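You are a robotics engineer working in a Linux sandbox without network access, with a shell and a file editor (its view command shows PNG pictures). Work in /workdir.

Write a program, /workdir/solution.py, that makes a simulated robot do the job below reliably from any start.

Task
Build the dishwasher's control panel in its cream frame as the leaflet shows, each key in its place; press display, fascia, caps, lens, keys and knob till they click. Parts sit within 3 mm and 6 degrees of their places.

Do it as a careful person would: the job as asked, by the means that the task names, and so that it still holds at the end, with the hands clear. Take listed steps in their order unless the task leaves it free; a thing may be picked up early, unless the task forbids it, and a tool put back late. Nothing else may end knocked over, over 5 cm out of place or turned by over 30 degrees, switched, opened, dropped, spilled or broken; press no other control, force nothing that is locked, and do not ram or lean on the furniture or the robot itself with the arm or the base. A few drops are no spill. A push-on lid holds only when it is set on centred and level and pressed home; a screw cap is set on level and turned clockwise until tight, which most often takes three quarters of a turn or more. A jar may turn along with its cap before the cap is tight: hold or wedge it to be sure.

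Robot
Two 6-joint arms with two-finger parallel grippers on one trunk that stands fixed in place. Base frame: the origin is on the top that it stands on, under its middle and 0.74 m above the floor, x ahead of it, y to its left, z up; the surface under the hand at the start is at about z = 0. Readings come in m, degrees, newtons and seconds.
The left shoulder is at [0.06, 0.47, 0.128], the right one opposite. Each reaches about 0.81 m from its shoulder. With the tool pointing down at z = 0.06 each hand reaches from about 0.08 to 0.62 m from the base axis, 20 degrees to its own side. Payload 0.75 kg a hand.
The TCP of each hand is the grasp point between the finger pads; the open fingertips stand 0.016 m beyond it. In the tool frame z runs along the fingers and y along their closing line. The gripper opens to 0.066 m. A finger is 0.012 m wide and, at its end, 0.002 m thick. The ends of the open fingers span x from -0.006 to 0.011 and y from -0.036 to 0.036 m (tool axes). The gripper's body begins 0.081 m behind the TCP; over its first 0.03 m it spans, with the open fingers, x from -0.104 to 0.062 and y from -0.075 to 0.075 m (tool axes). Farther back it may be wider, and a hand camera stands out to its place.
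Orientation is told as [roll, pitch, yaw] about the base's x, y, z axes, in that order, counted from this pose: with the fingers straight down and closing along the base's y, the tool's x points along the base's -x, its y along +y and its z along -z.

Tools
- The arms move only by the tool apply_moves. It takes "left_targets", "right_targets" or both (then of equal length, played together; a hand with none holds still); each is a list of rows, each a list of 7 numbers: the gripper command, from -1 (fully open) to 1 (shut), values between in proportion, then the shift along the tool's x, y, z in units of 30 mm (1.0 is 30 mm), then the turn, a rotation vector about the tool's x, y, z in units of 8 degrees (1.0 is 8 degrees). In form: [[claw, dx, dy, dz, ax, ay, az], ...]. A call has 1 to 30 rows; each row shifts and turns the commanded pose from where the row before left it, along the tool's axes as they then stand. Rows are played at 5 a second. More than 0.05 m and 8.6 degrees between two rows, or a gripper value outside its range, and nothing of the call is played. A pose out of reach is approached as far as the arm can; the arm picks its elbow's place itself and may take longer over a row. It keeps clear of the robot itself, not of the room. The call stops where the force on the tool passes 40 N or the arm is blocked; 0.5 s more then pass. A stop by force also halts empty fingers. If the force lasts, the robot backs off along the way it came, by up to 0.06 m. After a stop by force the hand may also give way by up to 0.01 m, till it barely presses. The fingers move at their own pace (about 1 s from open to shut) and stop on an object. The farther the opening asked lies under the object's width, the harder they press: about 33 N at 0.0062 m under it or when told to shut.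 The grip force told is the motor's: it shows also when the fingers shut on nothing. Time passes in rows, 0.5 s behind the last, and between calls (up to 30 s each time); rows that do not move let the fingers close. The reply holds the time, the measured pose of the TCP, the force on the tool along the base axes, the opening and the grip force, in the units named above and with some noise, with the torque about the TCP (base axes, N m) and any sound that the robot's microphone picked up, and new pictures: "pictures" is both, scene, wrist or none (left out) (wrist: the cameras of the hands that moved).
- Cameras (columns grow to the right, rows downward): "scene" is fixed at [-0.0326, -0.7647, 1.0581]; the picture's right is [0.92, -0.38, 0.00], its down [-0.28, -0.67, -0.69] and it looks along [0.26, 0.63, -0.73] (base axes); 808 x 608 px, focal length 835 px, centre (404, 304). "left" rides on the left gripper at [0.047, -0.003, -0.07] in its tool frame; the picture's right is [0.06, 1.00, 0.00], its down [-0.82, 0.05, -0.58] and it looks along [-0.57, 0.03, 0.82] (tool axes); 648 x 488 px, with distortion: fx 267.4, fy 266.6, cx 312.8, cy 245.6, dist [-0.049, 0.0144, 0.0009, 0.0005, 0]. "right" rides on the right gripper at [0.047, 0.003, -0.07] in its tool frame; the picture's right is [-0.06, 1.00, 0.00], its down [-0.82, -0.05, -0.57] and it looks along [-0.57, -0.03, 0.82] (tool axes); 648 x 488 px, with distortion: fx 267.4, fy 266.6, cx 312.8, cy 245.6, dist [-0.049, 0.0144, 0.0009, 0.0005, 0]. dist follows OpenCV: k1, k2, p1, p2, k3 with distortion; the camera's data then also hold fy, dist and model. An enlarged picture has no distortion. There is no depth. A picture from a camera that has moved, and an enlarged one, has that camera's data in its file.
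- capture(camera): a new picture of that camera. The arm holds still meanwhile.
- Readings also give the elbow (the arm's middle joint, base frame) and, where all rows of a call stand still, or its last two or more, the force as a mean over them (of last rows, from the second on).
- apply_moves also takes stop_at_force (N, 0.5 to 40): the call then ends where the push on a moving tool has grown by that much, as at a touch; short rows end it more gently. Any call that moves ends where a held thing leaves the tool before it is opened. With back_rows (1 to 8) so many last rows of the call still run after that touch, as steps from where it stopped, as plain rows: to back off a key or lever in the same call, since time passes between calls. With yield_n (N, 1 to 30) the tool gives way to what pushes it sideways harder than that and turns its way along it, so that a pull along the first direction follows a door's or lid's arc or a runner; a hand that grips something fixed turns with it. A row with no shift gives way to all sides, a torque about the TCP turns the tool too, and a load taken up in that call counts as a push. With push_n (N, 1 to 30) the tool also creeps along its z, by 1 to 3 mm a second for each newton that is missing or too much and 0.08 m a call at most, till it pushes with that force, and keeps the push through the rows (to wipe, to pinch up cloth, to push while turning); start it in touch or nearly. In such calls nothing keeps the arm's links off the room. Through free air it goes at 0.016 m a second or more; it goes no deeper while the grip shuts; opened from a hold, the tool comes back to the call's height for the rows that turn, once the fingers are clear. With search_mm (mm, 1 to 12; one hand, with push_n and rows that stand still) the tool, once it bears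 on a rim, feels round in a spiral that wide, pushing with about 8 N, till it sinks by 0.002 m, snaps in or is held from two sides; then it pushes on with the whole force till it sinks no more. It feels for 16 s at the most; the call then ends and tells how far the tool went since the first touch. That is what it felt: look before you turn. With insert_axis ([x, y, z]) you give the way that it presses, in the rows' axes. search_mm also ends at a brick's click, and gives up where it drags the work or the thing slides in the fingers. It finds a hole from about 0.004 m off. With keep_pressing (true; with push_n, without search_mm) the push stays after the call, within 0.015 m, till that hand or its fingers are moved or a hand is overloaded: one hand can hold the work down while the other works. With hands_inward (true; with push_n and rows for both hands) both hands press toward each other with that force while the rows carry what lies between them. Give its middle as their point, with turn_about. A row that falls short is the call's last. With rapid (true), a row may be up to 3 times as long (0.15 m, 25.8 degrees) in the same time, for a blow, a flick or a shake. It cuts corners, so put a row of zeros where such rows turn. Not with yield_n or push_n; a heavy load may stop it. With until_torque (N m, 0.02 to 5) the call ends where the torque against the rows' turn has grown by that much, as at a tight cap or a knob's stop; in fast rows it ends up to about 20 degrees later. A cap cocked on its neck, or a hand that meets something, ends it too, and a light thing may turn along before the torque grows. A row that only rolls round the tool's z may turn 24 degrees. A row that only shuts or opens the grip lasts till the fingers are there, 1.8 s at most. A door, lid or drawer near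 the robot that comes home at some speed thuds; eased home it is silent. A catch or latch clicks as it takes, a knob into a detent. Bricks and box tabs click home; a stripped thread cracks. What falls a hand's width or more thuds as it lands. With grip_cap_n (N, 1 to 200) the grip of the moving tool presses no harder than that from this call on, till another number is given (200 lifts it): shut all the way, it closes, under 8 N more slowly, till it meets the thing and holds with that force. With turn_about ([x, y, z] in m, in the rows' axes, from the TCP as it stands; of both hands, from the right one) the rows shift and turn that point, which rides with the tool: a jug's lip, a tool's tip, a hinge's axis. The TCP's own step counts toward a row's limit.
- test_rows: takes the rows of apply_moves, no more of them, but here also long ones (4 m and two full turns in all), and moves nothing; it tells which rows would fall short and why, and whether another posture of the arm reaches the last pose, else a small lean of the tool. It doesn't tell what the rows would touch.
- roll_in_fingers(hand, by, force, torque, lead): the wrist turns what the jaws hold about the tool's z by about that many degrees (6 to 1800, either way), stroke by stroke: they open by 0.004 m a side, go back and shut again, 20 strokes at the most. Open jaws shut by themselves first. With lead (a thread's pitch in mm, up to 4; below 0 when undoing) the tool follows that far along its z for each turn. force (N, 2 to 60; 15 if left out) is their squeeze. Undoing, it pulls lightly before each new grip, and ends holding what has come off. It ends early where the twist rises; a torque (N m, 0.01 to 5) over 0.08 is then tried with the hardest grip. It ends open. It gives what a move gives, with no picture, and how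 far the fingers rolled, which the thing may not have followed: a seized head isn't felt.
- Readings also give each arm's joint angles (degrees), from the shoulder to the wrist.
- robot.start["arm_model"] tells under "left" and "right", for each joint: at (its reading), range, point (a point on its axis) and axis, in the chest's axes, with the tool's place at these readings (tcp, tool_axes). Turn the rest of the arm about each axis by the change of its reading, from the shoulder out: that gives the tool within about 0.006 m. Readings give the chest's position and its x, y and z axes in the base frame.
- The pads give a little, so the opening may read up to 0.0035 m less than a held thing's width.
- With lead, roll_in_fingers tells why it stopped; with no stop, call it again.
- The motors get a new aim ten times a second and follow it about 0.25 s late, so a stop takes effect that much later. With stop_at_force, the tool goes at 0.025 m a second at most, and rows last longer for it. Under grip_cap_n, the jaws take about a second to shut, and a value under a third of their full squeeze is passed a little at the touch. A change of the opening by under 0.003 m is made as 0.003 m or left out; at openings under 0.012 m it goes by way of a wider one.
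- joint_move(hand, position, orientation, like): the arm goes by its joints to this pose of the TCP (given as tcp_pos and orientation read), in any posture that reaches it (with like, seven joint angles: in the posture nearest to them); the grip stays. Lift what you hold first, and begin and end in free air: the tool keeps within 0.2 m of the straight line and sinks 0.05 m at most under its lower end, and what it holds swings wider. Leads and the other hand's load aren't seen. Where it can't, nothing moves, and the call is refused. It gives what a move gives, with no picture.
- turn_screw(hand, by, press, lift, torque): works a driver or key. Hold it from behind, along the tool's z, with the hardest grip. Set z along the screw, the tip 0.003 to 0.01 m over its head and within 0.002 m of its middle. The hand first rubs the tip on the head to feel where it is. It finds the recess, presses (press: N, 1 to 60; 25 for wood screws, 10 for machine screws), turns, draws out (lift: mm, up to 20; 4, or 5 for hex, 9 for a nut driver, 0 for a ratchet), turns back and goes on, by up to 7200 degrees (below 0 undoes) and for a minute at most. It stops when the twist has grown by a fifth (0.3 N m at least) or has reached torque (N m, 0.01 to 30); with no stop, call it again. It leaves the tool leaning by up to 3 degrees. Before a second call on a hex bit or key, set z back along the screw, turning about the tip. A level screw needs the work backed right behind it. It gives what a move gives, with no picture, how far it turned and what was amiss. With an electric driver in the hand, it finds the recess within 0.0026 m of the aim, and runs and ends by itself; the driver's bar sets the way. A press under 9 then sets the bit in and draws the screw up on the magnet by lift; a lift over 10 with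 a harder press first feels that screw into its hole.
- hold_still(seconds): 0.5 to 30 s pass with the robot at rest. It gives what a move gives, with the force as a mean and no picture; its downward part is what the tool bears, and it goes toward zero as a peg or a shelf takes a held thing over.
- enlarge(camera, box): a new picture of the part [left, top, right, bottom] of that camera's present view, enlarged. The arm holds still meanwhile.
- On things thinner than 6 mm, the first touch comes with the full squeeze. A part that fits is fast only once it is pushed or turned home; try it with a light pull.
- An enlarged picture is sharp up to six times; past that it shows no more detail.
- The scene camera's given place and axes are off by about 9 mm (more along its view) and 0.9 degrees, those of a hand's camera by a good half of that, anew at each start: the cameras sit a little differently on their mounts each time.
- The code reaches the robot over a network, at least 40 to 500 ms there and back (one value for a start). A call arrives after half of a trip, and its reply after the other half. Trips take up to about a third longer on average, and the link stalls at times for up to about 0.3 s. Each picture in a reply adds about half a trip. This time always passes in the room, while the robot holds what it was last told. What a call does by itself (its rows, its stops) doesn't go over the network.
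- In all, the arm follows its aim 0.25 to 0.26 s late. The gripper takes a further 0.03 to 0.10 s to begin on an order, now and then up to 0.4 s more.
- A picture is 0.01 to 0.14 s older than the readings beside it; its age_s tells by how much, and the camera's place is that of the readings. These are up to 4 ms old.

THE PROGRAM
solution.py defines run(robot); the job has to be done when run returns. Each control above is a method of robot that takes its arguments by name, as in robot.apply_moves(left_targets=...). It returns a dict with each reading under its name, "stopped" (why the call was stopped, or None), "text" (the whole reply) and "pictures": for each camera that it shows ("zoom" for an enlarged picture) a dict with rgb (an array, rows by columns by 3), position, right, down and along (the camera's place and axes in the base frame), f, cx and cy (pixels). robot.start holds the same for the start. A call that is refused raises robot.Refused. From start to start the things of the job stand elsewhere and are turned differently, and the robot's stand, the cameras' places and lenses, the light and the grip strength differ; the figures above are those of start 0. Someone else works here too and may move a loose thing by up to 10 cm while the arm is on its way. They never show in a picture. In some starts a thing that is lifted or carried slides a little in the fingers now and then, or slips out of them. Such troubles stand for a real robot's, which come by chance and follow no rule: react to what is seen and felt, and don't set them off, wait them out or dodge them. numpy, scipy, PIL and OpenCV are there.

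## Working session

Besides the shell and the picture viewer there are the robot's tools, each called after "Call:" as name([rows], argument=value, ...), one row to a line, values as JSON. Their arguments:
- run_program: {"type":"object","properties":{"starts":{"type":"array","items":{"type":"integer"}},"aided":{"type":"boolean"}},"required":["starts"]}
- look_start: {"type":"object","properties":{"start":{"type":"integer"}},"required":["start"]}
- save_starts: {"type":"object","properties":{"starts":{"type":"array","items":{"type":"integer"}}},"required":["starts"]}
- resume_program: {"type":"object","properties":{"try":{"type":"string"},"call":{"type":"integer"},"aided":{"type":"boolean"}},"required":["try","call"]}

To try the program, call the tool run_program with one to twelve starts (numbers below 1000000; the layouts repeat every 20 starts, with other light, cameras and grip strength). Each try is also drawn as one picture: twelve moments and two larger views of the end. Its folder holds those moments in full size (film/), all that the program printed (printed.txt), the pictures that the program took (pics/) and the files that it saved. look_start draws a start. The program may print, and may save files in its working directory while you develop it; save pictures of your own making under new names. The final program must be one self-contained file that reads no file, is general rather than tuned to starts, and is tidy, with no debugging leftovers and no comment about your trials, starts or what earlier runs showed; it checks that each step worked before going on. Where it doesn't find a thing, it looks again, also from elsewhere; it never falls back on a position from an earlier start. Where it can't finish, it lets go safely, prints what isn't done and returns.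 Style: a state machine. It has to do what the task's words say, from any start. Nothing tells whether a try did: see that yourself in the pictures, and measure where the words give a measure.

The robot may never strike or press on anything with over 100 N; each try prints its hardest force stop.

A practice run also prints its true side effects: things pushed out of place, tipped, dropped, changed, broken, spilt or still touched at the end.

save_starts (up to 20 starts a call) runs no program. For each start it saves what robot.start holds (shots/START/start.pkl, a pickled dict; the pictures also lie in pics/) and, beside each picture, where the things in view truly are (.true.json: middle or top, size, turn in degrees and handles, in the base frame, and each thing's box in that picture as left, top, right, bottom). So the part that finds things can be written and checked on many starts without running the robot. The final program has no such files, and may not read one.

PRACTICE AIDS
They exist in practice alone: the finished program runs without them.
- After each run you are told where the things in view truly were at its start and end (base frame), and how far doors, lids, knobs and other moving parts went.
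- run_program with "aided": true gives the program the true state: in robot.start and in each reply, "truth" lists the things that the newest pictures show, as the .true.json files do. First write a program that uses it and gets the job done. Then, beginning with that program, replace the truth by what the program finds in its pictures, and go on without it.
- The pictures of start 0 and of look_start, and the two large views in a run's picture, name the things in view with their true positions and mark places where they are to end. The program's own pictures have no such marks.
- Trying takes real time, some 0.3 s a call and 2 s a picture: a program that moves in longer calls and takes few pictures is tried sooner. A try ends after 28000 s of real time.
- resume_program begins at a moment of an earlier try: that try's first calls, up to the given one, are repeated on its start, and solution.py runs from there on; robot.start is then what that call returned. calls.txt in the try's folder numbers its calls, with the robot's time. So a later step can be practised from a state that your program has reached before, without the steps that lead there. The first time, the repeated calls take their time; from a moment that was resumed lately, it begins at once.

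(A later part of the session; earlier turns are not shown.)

```bash
cd /workdir && cat src/h_bench.py src/e_arm.py
```

```text
# ---------------------------------------------------------------- the work place

FRAME_DOUBT = np.diag(np.square([2, 2, 1.5, 0.5, 0.5, 0.5]))


class Bench:
    """What is known of the frame, of what is built in it, and of the mat around it."""

    def __init__(self, site):
        self.site = site            # where the frame was first seen, with y away from the robot
        self.frame = site           # its pose, as last seen by the working arm
        self.doubt = FRAME_DOUBT
        self.built = Shape().include(FRAME.shape)
        self.lookouts = []          # pictures of the mat, the newest last
        self.ruled_out = []         # kinds, with the places where they turned out not to be

    def side_of(self, arm):
        """-1 or 1: at which end of the frame an arm stands."""
        return np.sign(carry(inverse(self.site), arm.shoulder)[0])

    # ---- the panel

    def see_frame(self, picture, blockers=()):
        """Sees anew where the frame is; tells whether the picture shows that."""
        doubt = self.doubt + np.diag(np.square([0.5, 0.5, 0.5, 0.15, 0.15, 0.15]))
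        fit = Fit([picture], self.built, self.frame, doubt, picture.reaches(2.5), blockers)
        if fit.share < 0.65 and fit.count > 100:
            groups = [self.frame @ turned('z', yaw) @ grid_of((24, 24), 1) for yaw in ticks(5, 0.5)]
            fit = best_fit(picture, self.built, groups, FRAME_DOUBT, blockers)
        seen = fit.share > 0.65 and fit.count > 100
        if seen:
            self.frame, self.doubt = fit.pose, fit.covariance
        return seen

    def in_frame(self, points):
        return (np.abs(carry(inverse(self.frame), points)[..., :2]) < (178, 36)).all(-1)

    def has_room(self, points):
        """Whether things can come down to some points without meeting the panel or the mat."""
        points = carry(inverse(self.frame), points)
        return points[:, 2].min() > -1 and not self.built.hides(points, np.array([0, 0, 1e5]), 0.7).any()

    def top_along(self, kind, start, goal):
        """The height of the highest thing that a part may meet between two places."""
        tops = np.vstack([self.built.rows[:, :3]] + [(x, y, top) for x, y, _, _, top in self.built.drums])
        tops = carry(self.frame, tops)
        height = MAT_HEIGHT + 20
        for share in np.linspace(0, 1, 40):
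            local = carry(inverse(rigid(goal[:3, :3], (start + share * (goal - start))[:3, 3])), tops)
            near = (np.abs(local[:, :2]) < np.array(kind.face[:2]) / 2 + (20, 25)).all(1)
            height = tops[near, 2].max(initial=height)
        return height

    # ---- the mat

    def spot(self, kind, seat, several):
        """Where the lookouts show a part of a kind, of several the nearest to a seat; None if nowhere."""
        seen = [(merit, pose) for picture in self.lookouts for merit, pose in sightings(picture, kind, self.in_frame)
                if not any(other is kind and apart(pose, place) < 14 for other, place in self.ruled_out)]
        best = max([merit for merit, _ in seen], default=0)
        least = max(best - 0.15 * several, 0.55)
        good = [pose for merit, pose in sorted(seen, key=lambda pair: -pair[0]) if merit >= least]
        nearest = min(good, key=lambda pose: apart(pose, seat), default=None)
        return next((pose for pose in good if apart(pose, nearest) < max(kind.face[:2]) / 2), None)

    def forget(self, kind, pose):
        """Paints a part that has been taken away out of the lookouts."""
        corners = kind.corners(pose, 5)
        corners = np.vstack([corners, corners + (0, 0, 40 * (kind is BOARD))])
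        for picture in self.lookouts:
            ahead = carry(inverse(picture.pose), corners)
            if ahead[:, 2].min() > 20:
                outline = cv2.convexHull(picture.project(ahead).astype(np.int32))
                cv2.fillConvexPoly(picture.rgb, outline, mat_colour(picture).tolist())

    def free_places(self, kind, wanted):
        """Places where the mat is bare enough for a part and the fingers, the nearest to a wanted one first."""
        places = wanted @ grid_of((240, 120), 15)
        patch = flat_grid(kind.face[0] / 2 + 10, kind.face[1] / 2 + 18, 4).reshape(-1, 3)
        points = np.array([carry(place, patch) for place in places])
        bare = np.zeros(points.shape[:2], bool)
        for picture in self.lookouts:
            classes, shown = colours_at(picture, points)
            bare[shown] = classes['blue'][shown]
        return sorted(places[bare.mean(1) > 0.98], key=lambda place: apart(place, wanted))

    # ---- a part that has gone astray

    def hunt(self, pictures, kind, around):
        """Finds a part that lies anyhow near a place, on the mat or the panel; None if it is not there."""
        pictures = [picture.duplicate() for picture in pictures]
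        for picture in pictures:
            for pixel in Trace(picture, self.built, self.frame, 1).pixels:
                cv2.circle(picture.free, np.round(pixel).astype(int).tolist(), round(picture.focal / 250), 0, -1)
        length, _, height = kind.face
        step = min(12, 340 / length)
        yaws = ticks(min(89, 15 * step), step) if kind.period else [0]
        rise = (self.top_along(kind, around, around) - MAT_HEIGHT) / 2
        middles = shifted(*around[:2, 3], MAT_HEIGHT + rise + height / 2) @ grid_of((60, 60, rise + 2), (2, 2, 4))
        for tilts in [np.eye(4)], [turned(axis, angle) for axis in 'xy' for angle in (-24, 24)]:
            groups = (middles @ (turned('z', yaw_of(around) + yaw) @ tilt @ shifted(z=-height / 2))
                      for yaw in yaws for tilt in tilts)
            fits = [Fit(pictures, kind.shape, start, (3, 3, 4, 10, 10, 5), pictures[0].reaches(2))
                    for start in likely_poses(pictures, kind.shape, groups, 0.005)[:10]]
            best = max(fits, key=lambda fit: fit.share * min(fit.count / 60, 1))
            if best.share > 0.75 and colour_shares(pictures[0], kind, best.pose)[0] > 0.3:
                return best.pose
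        return None


# ---------------------------------------------------------------- an arm

TIPS = shifted(3.6, 0, 16.0)    # the middle of the fingertips, from the TCP
WIDE_OPEN = 66.0
MAT_HEIGHT = 22.0
TRAVEL = MAT_HEIGHT + 72        # the height at which empty fingertips clear everything
ROW_UNITS = np.array([30, 30, 30, 8, 8, 8])
STIFFNESS = np.array([80, 270, 250, 55, 90, 30])    # of the joints, in N m a radian


class Trouble(Exception):
    """Something has not worked; the remedy is the state to go on with."""

    def __init__(self, reason, remedy='recover'):
        super().__init__(reason)
        self.remedy = remedy


def hand(x, y, z, heading, lean=0.0):
    """Fingertips that point down, leaning toward the heading; the camera is behind them."""
    return planar(x, y, z, heading) @ turned('y', -lean) @ DOWN


def claw_for(opening):
    return float(np.clip(1 - 2 * opening / WIDE_OPEN, -1, 1))


class Arm:
    """An arm with its camera. Its poses are those of the fingertips, with the readings' errors taken out."""

    def __init__(self, robot, side):
        self.robot, self.side = robot, side
        start = robot.start
        chest = rigid(np.array(start['chest axes']).T, 1000 * np.array(start['chest position']))
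        self.chain = Chain(start['arm_model'][side], chest)
        self.angles = self.chain.home
        self._read(start)
        self.aim = self.told        # the commanded pose, less the arm's droop
        self.claw = -1.0
        self.friction = np.array([0.08, 0.62, 0.3, 0.08, 0.06, 0.05])    # how far each joint trails its aim
        self.heading = np.zeros(6)  # which way each joint went last
        self.clicked = False
        data = start['pictures'][side]
        self.lens = data['f'], np.array([data['cx'], data['cy']]), np.array(data['rgb'].shape[1::-1])
        self.shoulder = self.chain.points[1]
        self.told_mount = inverse(self.told) @ Picture(start['pictures'][side]).pose
        self.set_errors(np.zeros(15))

    def set_errors(self, errors):
        """Takes the errors of the arm's foot (4 values), its joints (5) and the camera's mount (6)."""
        self.errors = errors
        self.foot = planar(*errors[:4])
        self.offsets = np.r_[0, errors[4:9]]
        self.mount = inverse(TIPS) @ self.told_mount @ pose_of(errors[9:])

    def pose_at(self, angles):
        return self.foot @ self.chain.pose(angles + self.offsets) @ TIPS

    @property
    def pose(self):
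        return self.pose_at(self.angles)

    def angles_for(self, pose, near=None):
        """The joint readings that put the fingertips at a pose; None where it is out of reach."""
        goal = inverse(self.foot) @ pose @ inverse(TIPS)
        if near is None:
            near = self.chain.home.copy()
            home, slopes = self.chain.pose_and_slopes(near)
            near[5] += yaw_of(inverse(home) @ goal) * (slopes[3:, 5] @ home[:3, 2])
        angles = self.chain.solve(goal, near)
        if angles is None:
            return None
        angles = angles - self.offsets
        angles[5] = wrap(angles[5])
        low, high = self.chain.limits.T
        return angles if ((angles > low + 2) & (angles < high - 2)).all() else None

    def reaches(self, pose, bend=40):
        """Whether a pose can be had with the elbow still well bent."""
        angles = self.angles_for(pose)
        return angles is not None and angles[2] > bend

    def drawn_in(self, pose):
        """A pose to look from, moved toward the shoulder till it is within reach."""
        for _ in range(40):
            if self.reaches(pose):
                break
            pose = shifted(*10 * unit((self.shoulder - pose[:3, 3])[:2])) @ pose
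        return pose

    # ---- calls

    def _read(self, reply):
        turn = Rotation.from_euler('xyz', reply[self.side + '_orientation'], degrees=True).as_matrix()
        self.told = rigid(turn, 1000 * np.array(reply[self.side + '_tcp_pos'])) @ DOWN
        listed = np.array(reply[self.side + '_joint angles'])[JOINTS]
        angles = self.chain.solve(self.told, listed)
        self.angles = listed if angles is None else angles
        self.opening = 1000 * reply[self.side + '_opening']
        self.force = np.array(reply[self.side + '_force'])
        self.stopped = reply['stopped']

    def _call(self, control, **arguments):
        try:
            reply = getattr(self.robot, control)(**arguments)
        except self.robot.Refused as refusal:
            self.aim = self.told
            raise Trouble(f'a call was refused ({refusal})') from None
        self.clicked |= bool(re.search('heard:.*(snap|click)', reply['text']))
        return reply

    def play(self, aims):
        """Commands the TCP through poses; tells whether it was stopped on the way."""
        rows = []
        for aim in aims:
            twist = twist_of(inverse(self.aim) @ aim)
            count = int(max(np.linalg.norm(twist[:3]) / 49, np.linalg.norm(twist[3:]) / 8.5)) + 1
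            part = pose_of(twist / count)
            for step in [part] * (count - 1) + [inverse(np.linalg.matrix_power(part, count - 1)) @ pose_of(twist)]:
                rows.append([self.claw] + (twist_of(step) / ROW_UNITS).tolist())
            self.aim = aim
        for first in range(0, len(rows), 30):
            self._read(self._call('apply_moves', **{self.side + '_targets': rows[first:first + 30]}))
            if self.stopped:
                self.aim = self.told
                return True
        return False

    # ---- moves

    def _way(self, start, angles, goal, pace):
        """Joint angles along a straight way."""
        end = self.angles_for(goal)
        if end is None:
            raise Trouble(f'the {self.side} hand cannot reach {np.round(goal[:3, 3])}')
        shift = goal[:3, 3] - start[:3, 3]
        swing = np.linalg.norm(self.chain.pose_and_slopes(angles)[1][3:] @ (end - angles))
        count = int(max(np.linalg.norm(shift) / pace, swing / 7.5)) + 1
        way = []
        for share in np.arange(1, count) / count:
            near = angles + share * (end - angles)
            between = self.angles_for(rigid(self.pose_at(near)[:3, :3], start[:3, 3] + share * shift), near)
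            way.append(near if between is None else between)
        return way + [end]

    def _led(self, way):
        """Aims that lead each joint along a way by its friction, and leave them slack at the end."""
        aims, self.heading = [], np.zeros(6)
        for before, angles in zip(way, way[1:] + way[-1:]):
            self.heading = np.where(np.abs(angles - before) > 0.03, np.sign(angles - before), self.heading)
            aims.append(angles + self.heading * self.friction)
        return aims + way[-1:]

    def _bend(self, angles):
        """How far each joint's aim must lie beyond it for the fingertips to push down with a newton."""
        pose, slopes = self.chain.pose_and_slopes(angles)
        rise = slopes[2] + np.cross(np.radians(slopes[3:].T), (pose @ TIPS - pose)[:3, 3])[:, 2]
        return -np.degrees(np.degrees(rise) / 1000 / STIFFNESS)

    def move(self, *goals, pace=40.0, touching=False):
        """Goes straight from pose to pose. In free air, it then notes how far the arm droops."""
        start, way = self.pose, [self.angles]
        for goal in goals:
            way += self._way(start, way[-1], goal, pace)
            way.append(way[-1])
            start = goal
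        if self.play([self.chain.pose(angles) for angles in self._led(way)]):
            raise Trouble(self.stopped.split(';')[0])
        if touching:
            return
        if np.linalg.norm((self.told - self.aim)[:3, 3]) > 22:
            self.play([self.told])
            raise Trouble('something is in the way of the hand')
        self.aim = self.told

    def travel(self, goal, opening=WIDE_OPEN):
        """Takes the empty hand to a pose by a way that clears everything; the fingers move only up there."""
        if self.pose[2, 3] < TRAVEL - 10:
            self.move(self.drawn_in(at_height(self.pose, TRAVEL)))
        self.claw = claw_for(opening)
        above = [self.drawn_in(at_height(goal, TRAVEL))] if goal[2, 3] < TRAVEL - 3 else []
        self.move(*above, goal)

    def look_from(self, pose):
        self.travel(self.drawn_in(pose))
        return self.capture()

    def park(self):
        x, y, _ = self.shoulder
        self.travel(hand(x + 240, y, 200, 0))

    def settle(self, goal, across=0.6, turn=0.3, height=1.5, tries=6):
        """Repeats a small move in free air till the readings are close; learns the friction meanwhile."""
        borne, angles = self.force[2], self.angles_for(goal)
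        for _ in range(tries):
            miss = twist_of(inverse(rigid(None, goal[:3, 3])) @ self.pose @ inverse(rigid(goal[:3, :3])))
            close = np.hypot(*miss[:2]) < across and abs(miss[2]) < height and abs(miss[5]) < turn
            if close or self.force[2] > borne + 8:
                break
            before = self.heading
            self.move(goal)
            overshoot = (self.angles - angles) * self.heading * (before * self.heading < 0)
            self.friction = np.maximum(self.friction - np.clip(0.05 * overshoot, -0.02, 0.02), 0)

    def push(self, pose, forces):
        """Bears straight down at a pose with one force after the other; tells whether it was stopped."""
        angles = self.angles_for(pose, self.angles)
        if angles is None:
            raise Trouble(f'the {self.side} hand cannot reach the place to press')
        return self.play([self.chain.pose(angles + force * self._bend(angles)) for force in forces])

    def rub(self, pose, radius, force):
        """Bears down lightly and circles round a pose, wider and then narrower again."""
        turns = np.linspace(0, 1, 25)[1:]
        circle = radius * np.minimum(2.5 * turns, 1) * np.minimum(6 - 6 * turns, 1) * np.exp(6j * np.pi * turns)
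        way = [self.angles_for(shifted(c.real, c.imag) @ pose, self.angles) for c in circle]
        way = [self.angles] + [angles for angles in way if angles is not None]
        if self.play([self.chain.pose(angles + force * self._bend(self.angles)) for angles in self._led(way)]):
            raise Trouble(self.stopped.split(';')[0])

    def grip(self, opening):
        """Stops pushing on anything, and sets the fingers."""
        if np.abs(self.told - self.aim).max() > 0.5:
            self.play([self.told])
        self.claw = claw_for(opening)
        self.play([self.aim] * 2)

    def release(self):
        """Lets go of whatever the fingers may have shut on."""
        if self.claw == 1 and self.opening > 2:
            self.grip(self.opening + 5)

    # ---- pictures

    def placed(self, data):
        picture = Picture(data)
        picture.pose = self.pose @ self.mount
        view = inverse(self.mount)
        for side in (-1, 1):
            picture.blank(clip_ahead(carry(view, finger_shadow(self.opening, side))))
        return picture

    def capture(self):
        return self.placed(self._call('capture', camera=self.side)['pictures'][self.side])

    def enlarge(self, points):
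        """An enlarged picture of the region round some points."""
        focal, centre, size = self.lens
        ahead = carry(inverse(self.pose @ self.mount), points)
        pixels = centre + focal * ahead[:, :2] / np.maximum(ahead[:, 2:], 10)
        low, high = np.clip([pixels.min(0), pixels.max(0)], 0, size)
        half = size / 2 * np.clip(((high - low) / size).max(), 0.25, 1)
        middle = np.clip((low + high) / 2, half, size - half)
        box = np.r_[middle - half, middle + half].astype(int).tolist()
        return self.placed(self._call('enlarge', camera=self.side, box=box)['pictures']['zoom'])


def clip_ahead(polygon, near=5.0):
    """The part of a polygon that lies in front of the camera."""
    kept = []
    for a, b in zip(np.roll(polygon, 1, 0), polygon):
        if (a[2] > near) != (b[2] > near):
            kept.append(a + (b - a) * (near - a[2]) / (b[2] - a[2]))
        if b[2] > near:
            kept.append(b)
    return np.array(kept)
```

```bash
cd /workdir && cat src/a_head.py src/b_vision.py
```

```text
"""Builds the dishwasher's control panel in its frame, in the leaflet's order."""
import copy
import itertools
import math
import re
from dataclasses import dataclass

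import cv2
import numpy as np
from scipy.optimize import least_squares
from scipy.spatial import cKDTree
from scipy.spatial.transform import Rotation

# ---------------------------------------------------------------- geometry
# Lengths are in millimetres, poses are 4 x 4 matrices.


def rigid(rotation=None, shift=(0, 0, 0)):
    pose = np.eye(4)
    if rotation is not None:
        pose[:3, :3] = rotation
    pose[:3, 3] = shift
    return pose


def shifted(x=0.0, y=0.0, z=0.0):
    return rigid(None, (x, y, z))


def turned(axis, degrees):
    return rigid(Rotation.from_euler(axis, degrees, degrees=True).as_matrix())


def planar(x, y, z, yaw):
    return shifted(x, y, z) @ turned('z', yaw)


def inverse(pose):
    return rigid(pose[:3, :3].T, -pose[:3, :3].T @ pose[:3, 3])


def carry(pose, points):
    return np.asarray(points, float) @ pose[:3, :3].T + pose[:3, 3]


def pose_of(twist):
    """The pose for a shift (mm) and a rotation vector (degrees)."""
    return rigid(Rotation.from_rotvec(twist[3:], degrees=True).as_matrix(), twist[:3])


def twist_of(pose):
    return np.r_[pose[:3, 3], Rotation.from_matrix(pose[:3, :3]).as_rotvec(degrees=True)]


def ticks(span, step):
    return np.arange(-(span // step), span // step + 1) * step


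def grid_of(spans, step):
    """All poses whose first twist values lie within the spans, a step apart; the middle one is nil."""
    axes = [ticks(span, size) for span, size in zip(spans, np.broadcast_to(step, len(spans)))]
    twists = np.stack(np.meshgrid(*axes, *[0] * (6 - len(spans)), indexing='ij'), -1).reshape(-1, 6)
    poses = np.tile(np.eye(4), (len(twists), 1, 1))
    poses[:, :3, :3] = Rotation.from_rotvec(twists[:, 3:], degrees=True).as_matrix()
    poses[:, :3, 3] = twists[:, :3]
    return poses


def yaw_of(pose):
    return math.degrees(math.atan2(pose[1, 0] - pose[0, 1], pose[0, 0] + pose[1, 1]))


def tilt_of(pose):
    return math.degrees(math.acos(np.clip(pose[2, 2], -1, 1)))


def at_height(pose, height):
    return shifted(z=height - pose[2, 3]) @ pose


def levelled(pose):
    return planar(*pose[:3, 3], yaw_of(pose))


def apart(first, second):
    """How far two poses are from each other, seen from above."""
    return float(np.linalg.norm((first - second)[:2, 3]))


def wrap(angle, period=360.0):
    return (angle + period / 2) % period - period / 2


def unit(vectors):
    vectors = np.asarray(vectors, float)
    return vectors / np.maximum(np.linalg.norm(vectors, axis=-1, keepdims=True), 1e-12)


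# ---------------------------------------------------------------- edge models


class Shape:
    """A rigid thing as points along its edges, and the solids that may hide them."""

    def __init__(self, spacing=1.5, fewest=1):
        self.spacing, self.fewest = spacing, fewest
        self.rows = np.zeros((0, 14))   # point, tangent, rounding, two face normals, edge number
        self.boxes, self.drums = [], []

    def _add(self, points, tangents, rounding=0.0, faces=((0, 0, 0), (0, 0, 0))):
        count = len(points)
        number = self.rows[-1, 13] + 1 if len(self.rows) else 0
        columns = [points, tangents, [rounding], faces[0], faces[1], [number]]
        rows = np.hstack([np.broadcast_to(c, (count, np.shape(c)[-1])) for c in columns])
        self.rows = np.vstack([self.rows, rows])

    def line(self, a, b, rounding=0.0, faces=((0, 0, 0), (0, 0, 0))):
        a, b = np.array(a, float), np.array(b, float)
        length = np.linalg.norm(b - a)
        count = max(self.fewest, int(length / self.spacing - 0.637))
        steps = (np.arange(count) + 1.0) / (count + 1)
        self._add(a + steps[:, None] * (b - a), (b - a) / length, rounding, faces)

    def rectangle(self, x, y, length, width, z):
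        corners = [(x + i * length / 2, y + j * width / 2, z)
                   for i, j in ((-1, -1), (1, -1), (1, 1), (-1, 1))]
        for k in range(4):
            self.line(corners[k - 1], corners[k])

    def circle(self, x, y, radius, z, side=0):
        """A level circle; with a side of 1 or -1 it shows only where its outer or inner wall does."""
        count = max(8, int(2 * math.pi * radius / self.spacing + 0.137))
        angle = np.arange(count) * 2 * math.pi / count
        outward = np.c_[np.cos(angle), np.sin(angle), np.zeros(count)]
        self._add((x, y, z) + radius * outward, np.cross((0, 0, 1), outward), 0.0, [side * outward] * 2)

    def solid(self, x, y, length, width, bottom, top):
        self.boxes.append([[x - length / 2, y - width / 2, bottom], [x + length / 2, y + width / 2, top]])

    def drum(self, x, y, radius, bottom, top):
        self.drums.append([x, y, radius, bottom, top])

    def block(self, x, y, length, width, bottom, top, rounding=0.0):
        """A box with its twelve edges; rounded edges count only where they form the outline."""
        middle = np.array([x, y, (bottom + top) / 2])
        half = np.array([length, width, top - bottom]) / 2 - rounding
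        self.boxes.append([middle - half - 0.6 * rounding, middle + half + 0.6 * rounding])
        axes = np.eye(3)
        for k in range(3):
            for i, j in ((-1, -1), (1, -1), (1, 1), (-1, 1)):
                faces = (i * axes[k - 1], j * axes[k - 2])
                centre = middle + (faces[0] + faces[1]) * half
                self.line(centre - axes[k] * half, centre + axes[k] * half, rounding, faces)

    def include(self, other, pose=np.eye(4), edges=True):
        """Takes in another shape that lies square to this one."""
        if edges:
            rows = other.rows.copy()
            rows[:, :3] = carry(pose, rows[:, :3])
            for k in (3, 7, 10):
                rows[:, k:k + 3] = rows[:, k:k + 3] @ pose[:3, :3].T
            rows[:, 13] += self.rows[-1, 13] + 1 if len(self.rows) else 0
            self.rows = np.vstack([self.rows, rows])
        self.boxes += [np.sort(carry(pose, box), axis=0) for box in other.boxes]
        for x, y, radius, bottom, top in other.drums:
            foot = carry(pose, (x, y, bottom))
            self.drum(foot[0], foot[1], radius, foot[2], foot[2] + top - bottom)
        return self

    def hides(self, points, eye, margin=-0.06):
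        """Which points a solid, grown by the margin, hides from the eye."""
        ray = eye - points
        ray[np.abs(ray) < 1e-9] = 1e-9
        hidden = np.zeros(len(points), bool)
        if self.boxes:
            boxes = np.array(self.boxes)
            low = (boxes[None, :, 0] - margin - points[:, None]) / ray[:, None]
            high = (boxes[None, :, 1] + margin - points[:, None]) / ray[:, None]
            enter = np.maximum(np.minimum(low, high).max(2), 0)
            leave = np.minimum(np.maximum(low, high).min(2), 1)
            hidden |= (enter < leave).any(1)
        for x, y, radius, bottom, top in self.drums:
            span = np.sort((np.array([bottom - margin, top + margin]) - points[:, 2:]) / ray[:, 2:], 1)
            enter, leave = np.maximum(span[:, 0], 0), np.minimum(span[:, 1], 1)
            offset = points[:, :2] - (x, y)
            nearest = -(offset * ray[:, :2]).sum(1) / (ray[:, :2] ** 2).sum(1)
            nearest = np.clip(nearest, enter, leave)
            gap = np.linalg.norm(offset + nearest[:, None] * ray[:, :2], axis=1)
            hidden |= (enter < leave) & (gap < radius + margin)
        return hidden

    def outline(self, eye):
        """All edge points as the eye would see them, and which of them it does see."""
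        points, tangents, rounding = self.rows[:, :3], self.rows[:, 3:6], self.rows[:, 6]
        first, second = self.rows[:, 7:10], self.rows[:, 10:13]
        ray = eye - points
        outward = unit(np.cross(tangents, ray))
        outward *= np.sign((outward * (first + second)).sum(1))[:, None]
        points = points + rounding[:, None] * outward
        facing = np.array([(ray * first).sum(1), (ray * second).sum(1)])
        seen = np.where(rounding == 0, facing.max(0) >= 0, facing.prod(0) < 0)
        return points, seen & ~self.hides(points, eye)


# ---------------------------------------------------------------- pictures


class Picture:
    """One picture as an ideal pinhole view, with the camera's pose as the robot reads it."""

    def __init__(self, data):
        axes = np.array([data['right'], data['down'], data['along']], float).T
        self.pose = rigid(Rotation.from_matrix(axes).as_matrix(), 1000 * np.array(data['position']))
        self.focal = float(data['f'])
        self.centre = np.array([data['cx'], data['cy']], float) - 0.5
        rgb = np.ascontiguousarray(data['rgb'])
        if 'dist' in data:
            lens = np.array([[self.focal, 0, self.centre[0]], [0, data['fy'], self.centre[1]], [0, 0, 1]])
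            ideal = lens.copy()
            ideal[1, 1] = self.focal
            rgb = cv2.undistort(rgb, lens, np.array(data['dist'], float), None, ideal)
        self.rgb = cv2.GaussianBlur(rgb.astype(np.float32), (0, 0), 0.6)
        self.size = np.array(rgb.shape[1::-1])
        self.free = np.ones(rgb.shape[:2], np.uint8)    # 0 where the fingers are in the way

    def duplicate(self):
        other = copy.copy(self)
        other.free = self.free.copy()
        return other

    def blank(self, outline):
        """Marks a polygon, given in the camera's axes, as being in the way."""
        corners = np.round(self.project(outline)).astype(np.int32)
        cv2.fillPoly(self.free, [corners], 0)
        cv2.polylines(self.free, [corners], True, 0, 5 + int(self.focal / 90))

    def grain(self, blur):
        """The direction of the edges, as doubled angles that count by their clearness, and where it is known."""
        across, down = (cv2.Sobel(self.rgb, cv2.CV_32F, *order) / 8 for order in ((1, 0), (0, 1)))
        terms = [(across * across).sum(2), (down * down).sum(2), (across * down).sum(2)]
        xx, yy, xy = np.array(terms) / (terms[0] + terms[1] + 16)
        return cv2.GaussianBlur(np.dstack([xx - yy, 2 * xy, np.ones_like(xx)]) * self.free[..., None], (0, 0), blur)

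    def reaches(self, doubt):
        """Shrinking search widths (pixels) for edges that may be some millimetres off at the fingertips."""
        return [max(3, round(share * doubt * self.focal / 100)) for share in (1, 0.5, 0.25, 0.12)]

    def project(self, points):
        """Pixels of points that are given in the camera's axes."""
        return self.centre + self.focal * points[..., :2] / np.maximum(points[..., 2:], 1.0)

    def shows(self, pixels, border=4):
        inside = ((pixels >= border) & (pixels <= self.size - 1 - border)).all(-1)
        index = np.clip(np.round(pixels), 0, self.size - 1).astype(int)
        return inside & (self.free[index[..., 1], index[..., 0]] > 0)

    def colours(self, pixels):
        pixels = np.asarray(pixels, np.float32)
        return cv2.remap(self.rgb, pixels, None, cv2.INTER_LINEAR, borderMode=cv2.BORDER_REPLICATE)

    def contrast(self, pixels, normals, reach):
        """The colour gradient across each edge point, from -reach to reach pixels."""
        across = np.arange(-reach - 2, reach + 3)[None, :, None] * normals[:, None]
        along = normals[:, None, ::-1] * (1, -1)
        profile = sum(self.colours(pixels[:, None] + across + k * along) for k in (-3, -1.5, 0, 1.5, 3)) / 5
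        return np.linalg.norm(profile[:, 2:] - profile[:, :-2], axis=2) / 2


class Trace:
    """The visible edge points of a shape in one picture, and the picture's edges near them."""

    def __init__(self, picture, shape, pose, reach, blockers=()):
        self.picture = picture
        view = inverse(picture.pose) @ pose
        eye = inverse(view)[:3, 3]
        points, seen = shape.outline(eye)
        ahead = carry(view, points)
        pixels = picture.project(ahead)
        seen &= (ahead[:, 2] > 20) & picture.shows(pixels)
        for other, other_pose in blockers:
            into = inverse(other_pose) @ pose
            seen[seen] = ~other.hides(carry(into, points[seen]), carry(into, eye), 0.7)
        along = picture.project(carry(view, points + 0.1 * shape.rows[:, 3:6])) - pixels
        seen &= np.linalg.norm(along, axis=1) > 0.025 * picture.focal / np.maximum(ahead[:, 2], 1)
        normals = unit(along)[:, ::-1] * (1, -1)
        index = np.flatnonzero(seen)
        index = index[~self._crowded(pixels[index], normals[index], shape.rows[index, 13])]
        self.points, self.edges = points[index], shape.rows[index, 13]
        self.pixels, self.normals = pixels[index], normals[index]
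        self.offsets = self.strengths = np.zeros((len(index), 1))
        if len(index):
            self._search(reach)

    @staticmethod
    def _crowded(pixels, normals, edges):
        """Points whose edge runs too close to another one to be told from it."""
        crowded = np.zeros(len(pixels), bool)
        if len(pixels) > 1:
            a, b = cKDTree(pixels).query_pairs(7.0, output_type='ndarray').T
            parallel = np.abs((normals[a] * normals[b]).sum(1)) > 0.9
            close = np.abs(((pixels[a] - pixels[b]) * normals[a]).sum(1)) < 2.2
            clash = parallel & close & (edges[a] != edges[b])
            crowded[a[clash]] = crowded[b[clash]] = True
        return crowded

    def _search(self, reach):
        gradient = self.picture.contrast(self.pixels, self.normals, reach)
        left, middle, right = gradient[:, :-2], gradient[:, 1:-1], gradient[:, 2:]
        peak = (middle >= left) & (middle > right) & (middle > 1.5)
        self.strengths = np.where(peak, middle, 0)
        bend = np.minimum(left - 2 * middle + right, -1e-6)
        self.offsets = np.arange(-reach, reach + 1) + np.clip(0.5 * (left - right) / bend, -0.5, 0.5)

    def misses(self, pose, spread):
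        """Each point's distance (pixels) from its likeliest picture edge, its weight and its slopes."""
        view = inverse(self.picture.pose) @ pose
        ahead = carry(view, self.points)
        moved = ((self.picture.project(ahead) - self.pixels) * self.normals).sum(1)
        gaps = moved[:, None] - self.offsets
        merit = np.sqrt(self.strengths) * np.exp(-0.5 * np.minimum((gaps / (1.5 * spread)) ** 2, 50))
        rows, best = np.arange(len(gaps)), merit.argmax(1)
        miss, strength = gaps[rows, best], self.strengths[rows, best]
        weight = np.minimum(strength / 6, 1) * np.maximum(1 - (miss / (3 * spread)) ** 2, 0) ** 2
        push = np.c_[self.normals, -(self.normals * ahead[:, :2]).sum(1) / ahead[:, 2]]
        push = (push * self.picture.focal / ahead[:, 2:]) @ view[:3, :3]
        return miss, weight, np.c_[push, np.radians(np.cross(self.points, push))]

    def evidence(self, pose, spread):
        """The normal equations for the pose, allowing that each edge as a whole is a little off."""
        miss, weight, slopes = self.misses(pose, spread)
        terms, weight = np.c_[slopes, miss], weight / max(spread, 1.5) ** 2
        on_edge = (self.edges == np.unique(self.edges)[:, None]) * weight
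        sums, totals = on_edge @ terms, on_edge.sum(1)
        bias = 0.25 ** 2 + 0.08 ** 2 * (on_edge @ np.square(slopes[:, :3]).sum(1)) / np.maximum(totals, 1e-9)
        return (terms.T * weight) @ terms - (sums.T / (1 / bias + totals)) @ sums

    def hits(self, pose):
        """Which points lie on an edge of the picture."""
        tolerance = max(1.0, self.picture.focal / 500)
        miss, weight, _ = self.misses(pose, 0.6 * tolerance)
        return (weight > 0.1) & (np.abs(miss) < tolerance)


def edge_merits(picture, grain, shape, poses):
    """How well a shape's edges lie on the picture's, for many poses that look much like the middle one."""
    trace = Trace(picture, shape, poses[len(poses) // 2], 1)
    if not len(trace.points):
        return np.zeros(len(poses))
    step = max(1, round(len(trace.points) / (60 if len(poses) > 10000 else 200)))
    points, (nx, ny) = trace.points[::step].astype(np.float32), trace.normals[::step].T
    merits = []
    for views in np.array_split((inverse(picture.pose) @ poses).astype(np.float32), len(poses) // 2000 + 1):
        ahead = points @ views[:, :3, :3].transpose(0, 2, 1) + views[:, None, :3, 3]
        met = cv2.remap(grain, picture.project(ahead).astype(np.float32), None, cv2.INTER_NEAREST)
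        known = np.maximum(met[..., 2].sum(1), max(0.7 * len(points), 30))
        merits.append((met[..., 0] @ (nx * nx - ny * ny) + met[..., 1] @ (2 * nx * ny)) / known)
    return np.concatenate(merits)


def likely_poses(pictures, shape, groups, blur=0.004):
    """The best pose out of each group of poses, the likeliest first; the blur is an angle."""
    grains = [picture.grain(blur * picture.focal) for picture in pictures]
    found = []
    for poses in groups:
        merits = sum(edge_merits(picture, grain, shape, poses) for picture, grain in zip(pictures, grains))
        found.append((merits.max(), poses[merits.argmax()].copy()))
    return [pose for _, pose in sorted(found, key=lambda pair: -pair[0])]


class Fit:
    """Lays a shape's edges on those of the pictures, held near a guess by its uncertainty."""

    def __init__(self, pictures, shape, guess, doubt, reaches=(8, 4, 3), blockers=(), start=None):
        self.pose = guess if start is None else start
        prior = np.diag(1 / np.square(doubt)) if np.ndim(doubt) == 1 else np.linalg.inv(doubt)
        for reach in reaches:
            traces = [Trace(picture, shape, self.pose, reach, blockers) for picture in pictures]
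            for spread in np.maximum(reach * np.array([0.5, 0.35, 0.25, 0.18]), 0.6):
                terms = sum(trace.evidence(self.pose, spread) for trace in traces)
                information = terms[:6, :6] + prior
                pull = terms[:6, 6] + prior @ twist_of(inverse(guess) @ self.pose)
                self.pose = self.pose @ pose_of(-np.linalg.solve(information, pull))
        self.covariance = np.linalg.inv(information)
        self.change = twist_of(inverse(guess) @ self.pose)
        self.strain = math.sqrt(self.change @ prior @ self.change)
        hits = np.concatenate([trace.hits(self.pose) for trace in traces])
        self.count, self.share = len(hits), float(hits.sum() / max(len(hits), 1))


def best_fit(picture, shape, groups, doubt, blockers=()):
    """The best of the fits that begin at the likeliest poses."""
    starts = likely_poses([picture], shape, groups)[:3]
    fits = [Fit([picture], shape, start, doubt, picture.reaches(2), blockers) for start in starts]
    return max(fits, key=lambda fit: fit.share)
```

```bash
cd /workdir && cat src/c_models.py src/g_finding.py src/f_calibration.py
```

```text
# ---------------------------------------------------------------- the kit's parts
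# Each part's origin is the middle of its foot; x runs along the panel, toward the knob.

KEY_PLACES = (-119, -88, -62, -36, 70)
KEY_ROW = -9
PINS = ((-129, -17), (58, -17))
SHAFT = 110
FASCIA_TOP = 15.7


def frame_shape():
    shape = Shape(2.0)
    shape.solid(0, 0, 320, 58, 0, 3)
    for i in (-1, 1):
        for x, half in ((160, 29), (157.1, 26), (143.5, 26), (137.7, 26)):
            shape.line((i * x, -half, 22), (i * x, half, 22))
        shape.solid(i * 158.55, 0, 2.9, 58, 0, 22)
        shape.solid(i * 140.6, 0, 5.8, 52, 0, 22)
        for rib in (35, 115):
            shape.solid(i * rib, 0, 4, 52, 0, 8)
            for side in (-2, 2):
                shape.line((i * rib + side, -26, 8), (i * rib + side, 26, 8))
        for j in (-1, 1):
            shape.solid(i * 89.15, j * 27.55, 141.7, 2.9, 0, 22)
            for a, b, y in ((18.3, 160, 29), (18.3, 137.7, 26.1), (143.5, 157.1, 26.1)):
                shape.line((i * a, j * y, 22), (i * b, j * y, 22))
            for y in (29, 26.1):
                shape.line((i * 18.3, j * y, 3), (i * 18.3, j * y, 22))
            shape.line((i * 18.3, j * 29, 22), (i * 18.3, j * 26.1, 22))
        shape.line((-18.3, i * 29, 3), (18.3, i * 29, 3))
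        shape.line((-125, i * 29, 0), (125, i * 29, 0))
    return shape


def board_shape():
    shape, top = Shape(), 1.5
    shape.block(0, 0, 270, 46, 0, top)
    for x, y in PINS:
        shape.circle(x, y, 2.5, top)
    for x, y, length, width in ((-75, 13, 97.1, 10.1), (18, 2, 57.1, 23.1)):
        shape.rectangle(x, y, length, width, top + 4)
        shape.rectangle(x, y, length + 4, width + 4, top + 4)
        for i in (-1, 1):
            shape.solid(x + i * (length / 2 + 1), y, 2, width + 4, top, top + 4)
            shape.solid(x, y + i * (width / 2 + 1), length + 4, 2, top, top + 4)
    pieces = [(x, KEY_ROW, 8, 8, 4.3) for x in KEY_PLACES] + [(SHAFT, 0, 13.7, 13.7, 7.5)]
    for x, y, length, width, height in pieces:
        shape.rectangle(x, y, length, width, top + height)
        shape.solid(x, y, length, width, top, top + height)
    posts = [(x, KEY_ROW, 1.8, 10) for x in KEY_PLACES] + [(SHAFT, 0, 3, 38.5), (88, 12, 4, 9), (90, -13, 3, 7)]
    for x, y, radius, height in posts:
        shape.drum(x, y, radius, top, top + height)
    return shape


def fascia_shape():
    """The plate is solid but for the window, through which the display shows."""
    shape, top = Shape(), FASCIA_TOP
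    shape.block(0, 0, 279, 58, top - 7, top)
    shape.boxes.clear()
    for low, length, width in ((top - 9, 56, 22), (top - 7, 67, 31)):
        high = top - 7 if low < top - 7 else top
        for a, b in ((-139.5, 18 - length / 2), (18 + length / 2, 139.5)):
            shape.solid((a + b) / 2, 0, b - a, 58, low, high)
        for a, b in ((-29, 2 - width / 2), (2 + width / 2, 29)):
            shape.solid(0, (a + b) / 2, 279, b - a, low, high)
        shape.rectangle(18, 2, length, width, high)
    for x in KEY_PLACES:
        shape.rectangle(x, KEY_ROW, 21, 15, top)
    for x in (-115, -88.4, -61.6, -35):
        shape.circle(x, 13, 1.95, top + 0.4)
    shape.circle(SHAFT, 0, 15.8, top + 4.5)
    shape.circle(SHAFT, 0, 4.85, top + 4.5)
    shape.drum(SHAFT, 0, 15.8, top, top + 4.5)
    return shape


def block_shape(length, width, bottom, top, rounding=0.0):
    shape = Shape(1.0)
    shape.block(0, 0, length, width, bottom, top, rounding)
    return shape


def guide_shape():
    """Only its short ends tell where it lies lengthwise, so they get nearly as many points as its sides."""
    shape = Shape(2.0, fewest=24)
    shape.block(0, 0, 96, 9, 0, 8)
    for x in (-40, -13.3, 13.3, 40):
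        shape.drum(x, 0, 2.5, 8, 12)
    return shape


def key_shape():
    shape = block_shape(20, 14, 5, 14, 1.8)
    shape.block(0, 0, 20, 14, 1, 7, 0.01)
    return shape


def cap_shape():
    """Polished: its sides mirror the mat, and a gleam runs along each upper edge."""
    shape = block_shape(19.8, 57.5, 7.5, 17, 2.2)
    for i in (-1, 1):
        shape.line((i * 9.69, -26.5, 15.73), (i * 9.69, 26.5, 15.73), faces=[(i, 0, 0)] * 2)
    return shape


def ring_shape():
    shape = Shape(1.0)
    shape.circle(0, 0, 22.7, 6.2)
    shape.circle(0, 0, 16.3, 6.2)
    return shape


def knob_shape():
    shape = Shape(1.0)
    shape.circle(0, 0, 15.9, 18)
    shape.circle(0, 0, 17.3, 16.4, side=1)
    shape.circle(0, 0, 18, 0, side=1)
    shape.drum(0, 0, 15.8, 0, 18)
    shape.drum(0, 0, 17.2, 0, 16.3)
    return shape


@dataclass(frozen=True, eq=False)
class Kind:
    name: str
    shape: Shape
    face: tuple             # length, width and height of what shows from above
    colour: str
    tips: float = 0.0       # the fingertips' height over its foot when it is held
    entry: float = 0.0      # how far over its seat it first meets something
    period: float = 180.0   # the turn after which it is the same again; 0 if it is round
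    rest: float = 0.0       # its foot's height over the mat where it is laid out
    bore: float = 0.0       # the width of the hole in its face
    press: float = 0.0      # a first force to press it home with; 0 if it does not click
    spots: tuple = ((0, 0),)    # where on its face to press or feel it

    def corners(self, pose, margin=0.0):
        length, width, height = self.face
        signs = np.array(list(itertools.product((-1, 1), (-1, 1), (0, 1))))
        return carry(pose, signs * (length / 2 + margin, width / 2 + margin, height))

    def depths(self, x, y):
        """How far inside its face points lie."""
        length, width, _ = self.face
        if self.period:
            return np.minimum(length / 2 - np.abs(x), width / 2 - np.abs(y))
        radius = np.hypot(x, y)
        return np.minimum(width / 2 - radius, radius - self.bore / 2 if self.bore else np.inf)


FRAME = Kind('frame', frame_shape(), (320, 58, 22), 'light')
BOARD = Kind('circuit board', board_shape(), (270, 46, 1.5), 'green', -3.0, 6.0, period=360, rest=8,
             spots=((-103.5, KEY_ROW), (18, 2)))
GUIDE = Kind('light guide', guide_shape(), (96, 9, 8), 'light', 3.5, 4.0, spots=((-26.7, 0), (26.7, 0)))
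DISPLAY = Kind('display', block_shape(56, 22, 1.0, 11.2), (56, 22, 11.2), 'dim', 5.5, 4.0, press=16)
FASCIA = Kind('fascia', fascia_shape(), (279, 58, FASCIA_TOP), 'grey', 8.0, 6.0, period=360, press=24,
              spots=((-25, 4),))
CAP = Kind('end cap', cap_shape(), (20, 58, 17), 'grey', 9.5, 7.0, press=16)
LENS = Kind('lens', block_shape(66, 30, 0, 9), (66, 30, 9), 'amber', 4.5, 7.0, press=16)
POWER_KEY, OPTION_KEY, START_KEY = (
    Kind(name, key_shape(), (20, 14, 14), colour, 8.0, 7.0, press=12)
    for name, colour in (('power key', 'red'), ('option key', 'light'), ('start key', 'green')))
RING = Kind('dial ring', ring_shape(), (46, 46, 6.4), 'grey', 1.5, 4.5, period=0, bore=33,
            spots=((0, 19.5), (-17, -10), (17, -10)))
KNOB = Kind('knob', knob_shape(), (36, 36, 18), 'grey', 8.0, 8.0, period=0, press=14)


def finger_corners(opening, side):
    """A finger's outline in the hand's camera, from the middle of the tips, far edge first."""
    y = opening / 2 - 0.1
    corners = [(-16, y + 3.06, -30), (-5.1, y, 0), (5.1, y, 0), (5.1, y + 1.2, 0), (9.4, y + 12.1, -23)]
    return np.array(corners) * (1, side, 1)


def finger_shape(opening):
    shape = Shape(1.0)
    for side in (-1, 1):
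        corners = finger_corners(opening, side)
        for k in (0, 1, 3):
            shape.line(corners[k], corners[k + 1])
    return shape


def finger_shadow(opening, side):
    """A polygon that covers a whole finger as the hand's camera sees it."""
    corners = finger_corners(opening, side)
    root, out = corners[1] + 3 * (corners[0] - corners[1]), (0, 300 * side, 0)
    return np.vstack([root, corners[1:], corners[-1] + out, root + out])


# ---------------------------------------------------------------- finding things on the blue mat

CELL = 2.0      # of the view from above


def mat_colour(picture):
    rgb = picture.rgb[picture.free > 0][::7] + 1
    blue = (rgb[:, 2] > 1.15 * rgb[:, 0]) & (rgb[:, 2] > rgb[:, 1]) & (rgb[:, 2] > 60)
    return np.median(rgb[blue], axis=0) if blue.sum() > 100 else np.array([110.0, 140.0, 165.0])


def colour_classes(rgb, mat):
    """Sorts colours by how they differ from the mat's, which takes out the light and the camera's cast."""
    ratio = np.log((rgb + 8) / (mat + 8))
    red, green, light = ratio[..., 0] - ratio[..., 2], ratio[..., 1] - ratio[..., 2], ratio.mean(-1)
    classes = {'blue': (red < 0.22) & (green < 0.22),
               'green': (green > red + 0.1) & (green > 0.3),
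               'red': red > green + 0.75,
               'amber': (green > 0.55) & (red > green - 0.1) & (red < green + 0.75)}
    classes['grey'] = ~np.any(list(classes.values()), axis=0)
    classes['light'] = classes['grey'] & (light > -0.25)
    classes['dim'] = (classes['grey'] & ~classes['light']) | classes['amber']
    return classes


def colours_at(picture, points):
    """The colour classes at a grid of points, and which of these the picture shows."""
    ahead = carry(inverse(picture.pose), points)
    pixels = picture.project(ahead)
    shown = picture.shows(pixels, 8) & (ahead[..., 2] > 20)
    return colour_classes(picture.colours(pixels), mat_colour(picture)), shown


def flat_grid(half_length, half_width, step, z=0.0):
    return np.stack(np.meshgrid(ticks(half_length, step), ticks(half_width, step), z), -1)[:, :, 0]


def colour_shares(picture, kind, pose):
    """How much of a part's face has its colour, and how much of a band around it."""
    length, width, height = kind.face
    points = flat_grid(length / 2 + 8, width / 2 + 8, 1.0, height)
    classes, shown = colours_at(picture, carry(pose, points))
    depths = kind.depths(points[..., 0], points[..., 1])
    zones = shown & (depths > 1), shown & (depths < -3) & (depths > -8)
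    return [(classes[kind.colour] & zone).sum() / max(zone.sum(), 1) for zone in zones]


class TopView:
    """What a picture shows steeply enough, as seen from straight above, for things at one height."""

    def __init__(self, picture, height):
        eye = picture.pose[:3, 3]
        reach = 1.3 * (eye[2] - height)
        self.points = flat_grid(reach, reach, CELL, height) + (*eye[:2], 0)
        self.classes, self.known = colours_at(picture, self.points)
        self.known &= np.linalg.norm((self.points - eye)[..., :2], axis=2) < reach
        blue = cv2.erode((self.classes['blue'] & self.known).astype(np.uint8), np.ones((3, 3)))
        self.on_mat = np.zeros_like(blue)
        if blue.any():
            cv2.fillConvexPoly(self.on_mat, cv2.convexHull(cv2.findNonZero(blue)), 1)

    def share(self, cells, stencil):
        """For each place, the share of the stencil's known cells that are among the given ones."""
        known = cv2.filter2D(self.known.astype(np.float32), -1, stencil, borderType=cv2.BORDER_CONSTANT)
        found = cv2.filter2D((cells & self.known).astype(np.float32), -1, stencil, borderType=cv2.BORDER_CONSTANT)
        return found / np.maximum(known, 1), known / stencil.sum()


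def stencil(kind, yaw, margin):
    """The cells of a kind's face, grown by a margin."""
    half = math.hypot(*kind.face[:2]) / 2 + 16
    points = carry(turned('z', -yaw), flat_grid(half, half, CELL))
    return np.clip((kind.depths(points[..., 0], points[..., 1]) + margin) / CELL + 0.5, 0, 1).astype(np.float32)


def sightings(picture, kind, barred=None):
    """Places where a patch of the kind's colour and size lies, the likeliest first, with their merits."""
    view = TopView(picture, MAT_HEIGHT + kind.rest + kind.face[2])
    coloured = view.classes[kind.colour]
    if barred is not None:
        view.known &= ~barred(view.points)
    yaws = np.arange(0, 180, 5 if kind.face[0] > 90 else 10) if kind.period else [0]
    merits = []
    for yaw in yaws:
        inside, seen = view.share(coloured, stencil(kind, yaw, -0.5))
        around, framed = view.share(coloured, stencil(kind, yaw, 8) - stencil(kind, yaw, 2))
        merits.append((inside - around) * np.clip(seen / 0.85, 0, 1) * (0.8 + 0.2 * framed) * view.on_mat)
    merit, turn = np.max(merits, axis=0), np.argmax(merits, axis=0)
    found = []
    while merit.max() > 0.35 and len(found) < 4:
        cell = np.unravel_index(merit.argmax(), merit.shape)
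        x, y, _ = view.points[cell]
        found.append((float(merit[cell]), planar(x, y, MAT_HEIGHT + kind.rest, yaws[turn[cell]])))
        merit[np.linalg.norm(view.points[..., :2] - (x, y), axis=2) < 0.4 * max(kind.face[:2]) + 8] = 0
    return found


# ---------------------------------------------------------------- calibration

ERROR_SIZES = np.array([25, 25, 4, 4] + [2.5] * 5 + [6] * 3 + [1] * 3)


def whitener(covariance):
    return np.linalg.inv(np.linalg.cholesky(covariance))


def fit_frame(picture, guess):
    """Finds the frame in a picture whose camera may be some centimetres and degrees off; None if it fails."""
    swings = picture.pose @ grid_of((0, 0, 0, 5, 5, 6), (1, 1, 1, 0.5, 0.5, 1)) @ inverse(picture.pose)
    best = None
    for across, along in itertools.product((0, 30, -30), (0, 25, -25, 50, -50, 75, -75)):
        start = guess @ shifted(along, across)
        rough, = likely_poses([picture], FRAME.shape, [swings @ start], 0.0075)
        for lift in 0, -10, 10:
            fit = Fit([picture], FRAME.shape, rough @ shifted(z=lift), (10, 10, 10, 4, 4, 4), (8, 6, 4, 3))
            if fit.count > 250 and fit.share > (best.share if best else 0.88):
                best = fit
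        if best and best.share > 0.92:
            break
    return best


def pins_shown(picture, pose):
    """How orange the picture is where the frame's pins would stand."""
    pixels = picture.project(carry(inverse(picture.pose) @ pose, [(x, y, 12) for x, y in PINS]))
    rgb = picture.colours(pixels[:, None] + np.array(list(itertools.product(range(-2, 3), repeat=2)))) + 8
    return float(((rgb[..., 0] > 2 * rgb[..., 2]).mean(1) * picture.shows(pixels)).sum())


class Calibration:
    """Finds an arm's errors from views of the frame and of its own fingertips."""

    def __init__(self, arm, frame):
        self.arm, self.frame = arm, frame
        self.views, self.pictures, self.tips = [], [], None
        self.pins = 0.0     # above zero if the frame faces the way it was taken to

    def add(self, picture):
        """Takes in a picture from the present pose; tells whether the frame was found in it."""
        arm = self.arm
        self._measure_tips(picture)
        fit = fit_frame(picture, self.frame)
        if fit is None:
            return False
        self.pins += pins_shown(picture, fit.pose) - pins_shown(picture, fit.pose @ turned('z', 180))
        floor = np.diag(np.square([0.4, 0.4, 0.4, 0.15, 0.1, 0.1]))
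        self.views.append((arm.angles, inverse(picture.pose) @ fit.pose, whitener(fit.covariance + floor)))
        arm.set_errors(least_squares(self._misses, arm.errors, loss='soft_l1', f_scale=2, x_scale=ERROR_SIZES).x)
        return True

    def _measure_tips(self, picture):
        if self.tips is not None and len(self.pictures) >= 4:
            return
        picture = picture.duplicate()
        picture.pose, picture.free[:] = np.eye(4), 1
        self.pictures.append(picture)
        shape, told = finger_shape(WIDE_OPEN), inverse(self.arm.told_mount) @ TIPS
        rough, = likely_poses([picture], shape, [told @ grid_of((12, 12, 12), 1.2)], 0.0056)
        fit = Fit(self.pictures, shape, told, (8, 8, 8, 1, 1, 1), (5, 3, 3), start=rough)
        if fit.share > 0.6:
            self.tips = fit.pose, whitener(fit.covariance + np.diag(np.square([0.3, 0.2, 0.3, 1, 1, 0.1])))
        else:
            self.pictures.pop()

    def _misses(self, errors):
        arm = self.arm
        arm.set_errors(errors)
        misses = [errors / ERROR_SIZES]
        for angles, seen, weights in self.views:
            misses.append(weights @ twist_of(inverse(arm.pose_at(angles) @ arm.mount @ seen) @ self.frame))
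        if self.tips is not None:
            misses.append(self.tips[1] @ twist_of(inverse(arm.mount @ self.tips[0])))
        return np.concatenate(misses)
```

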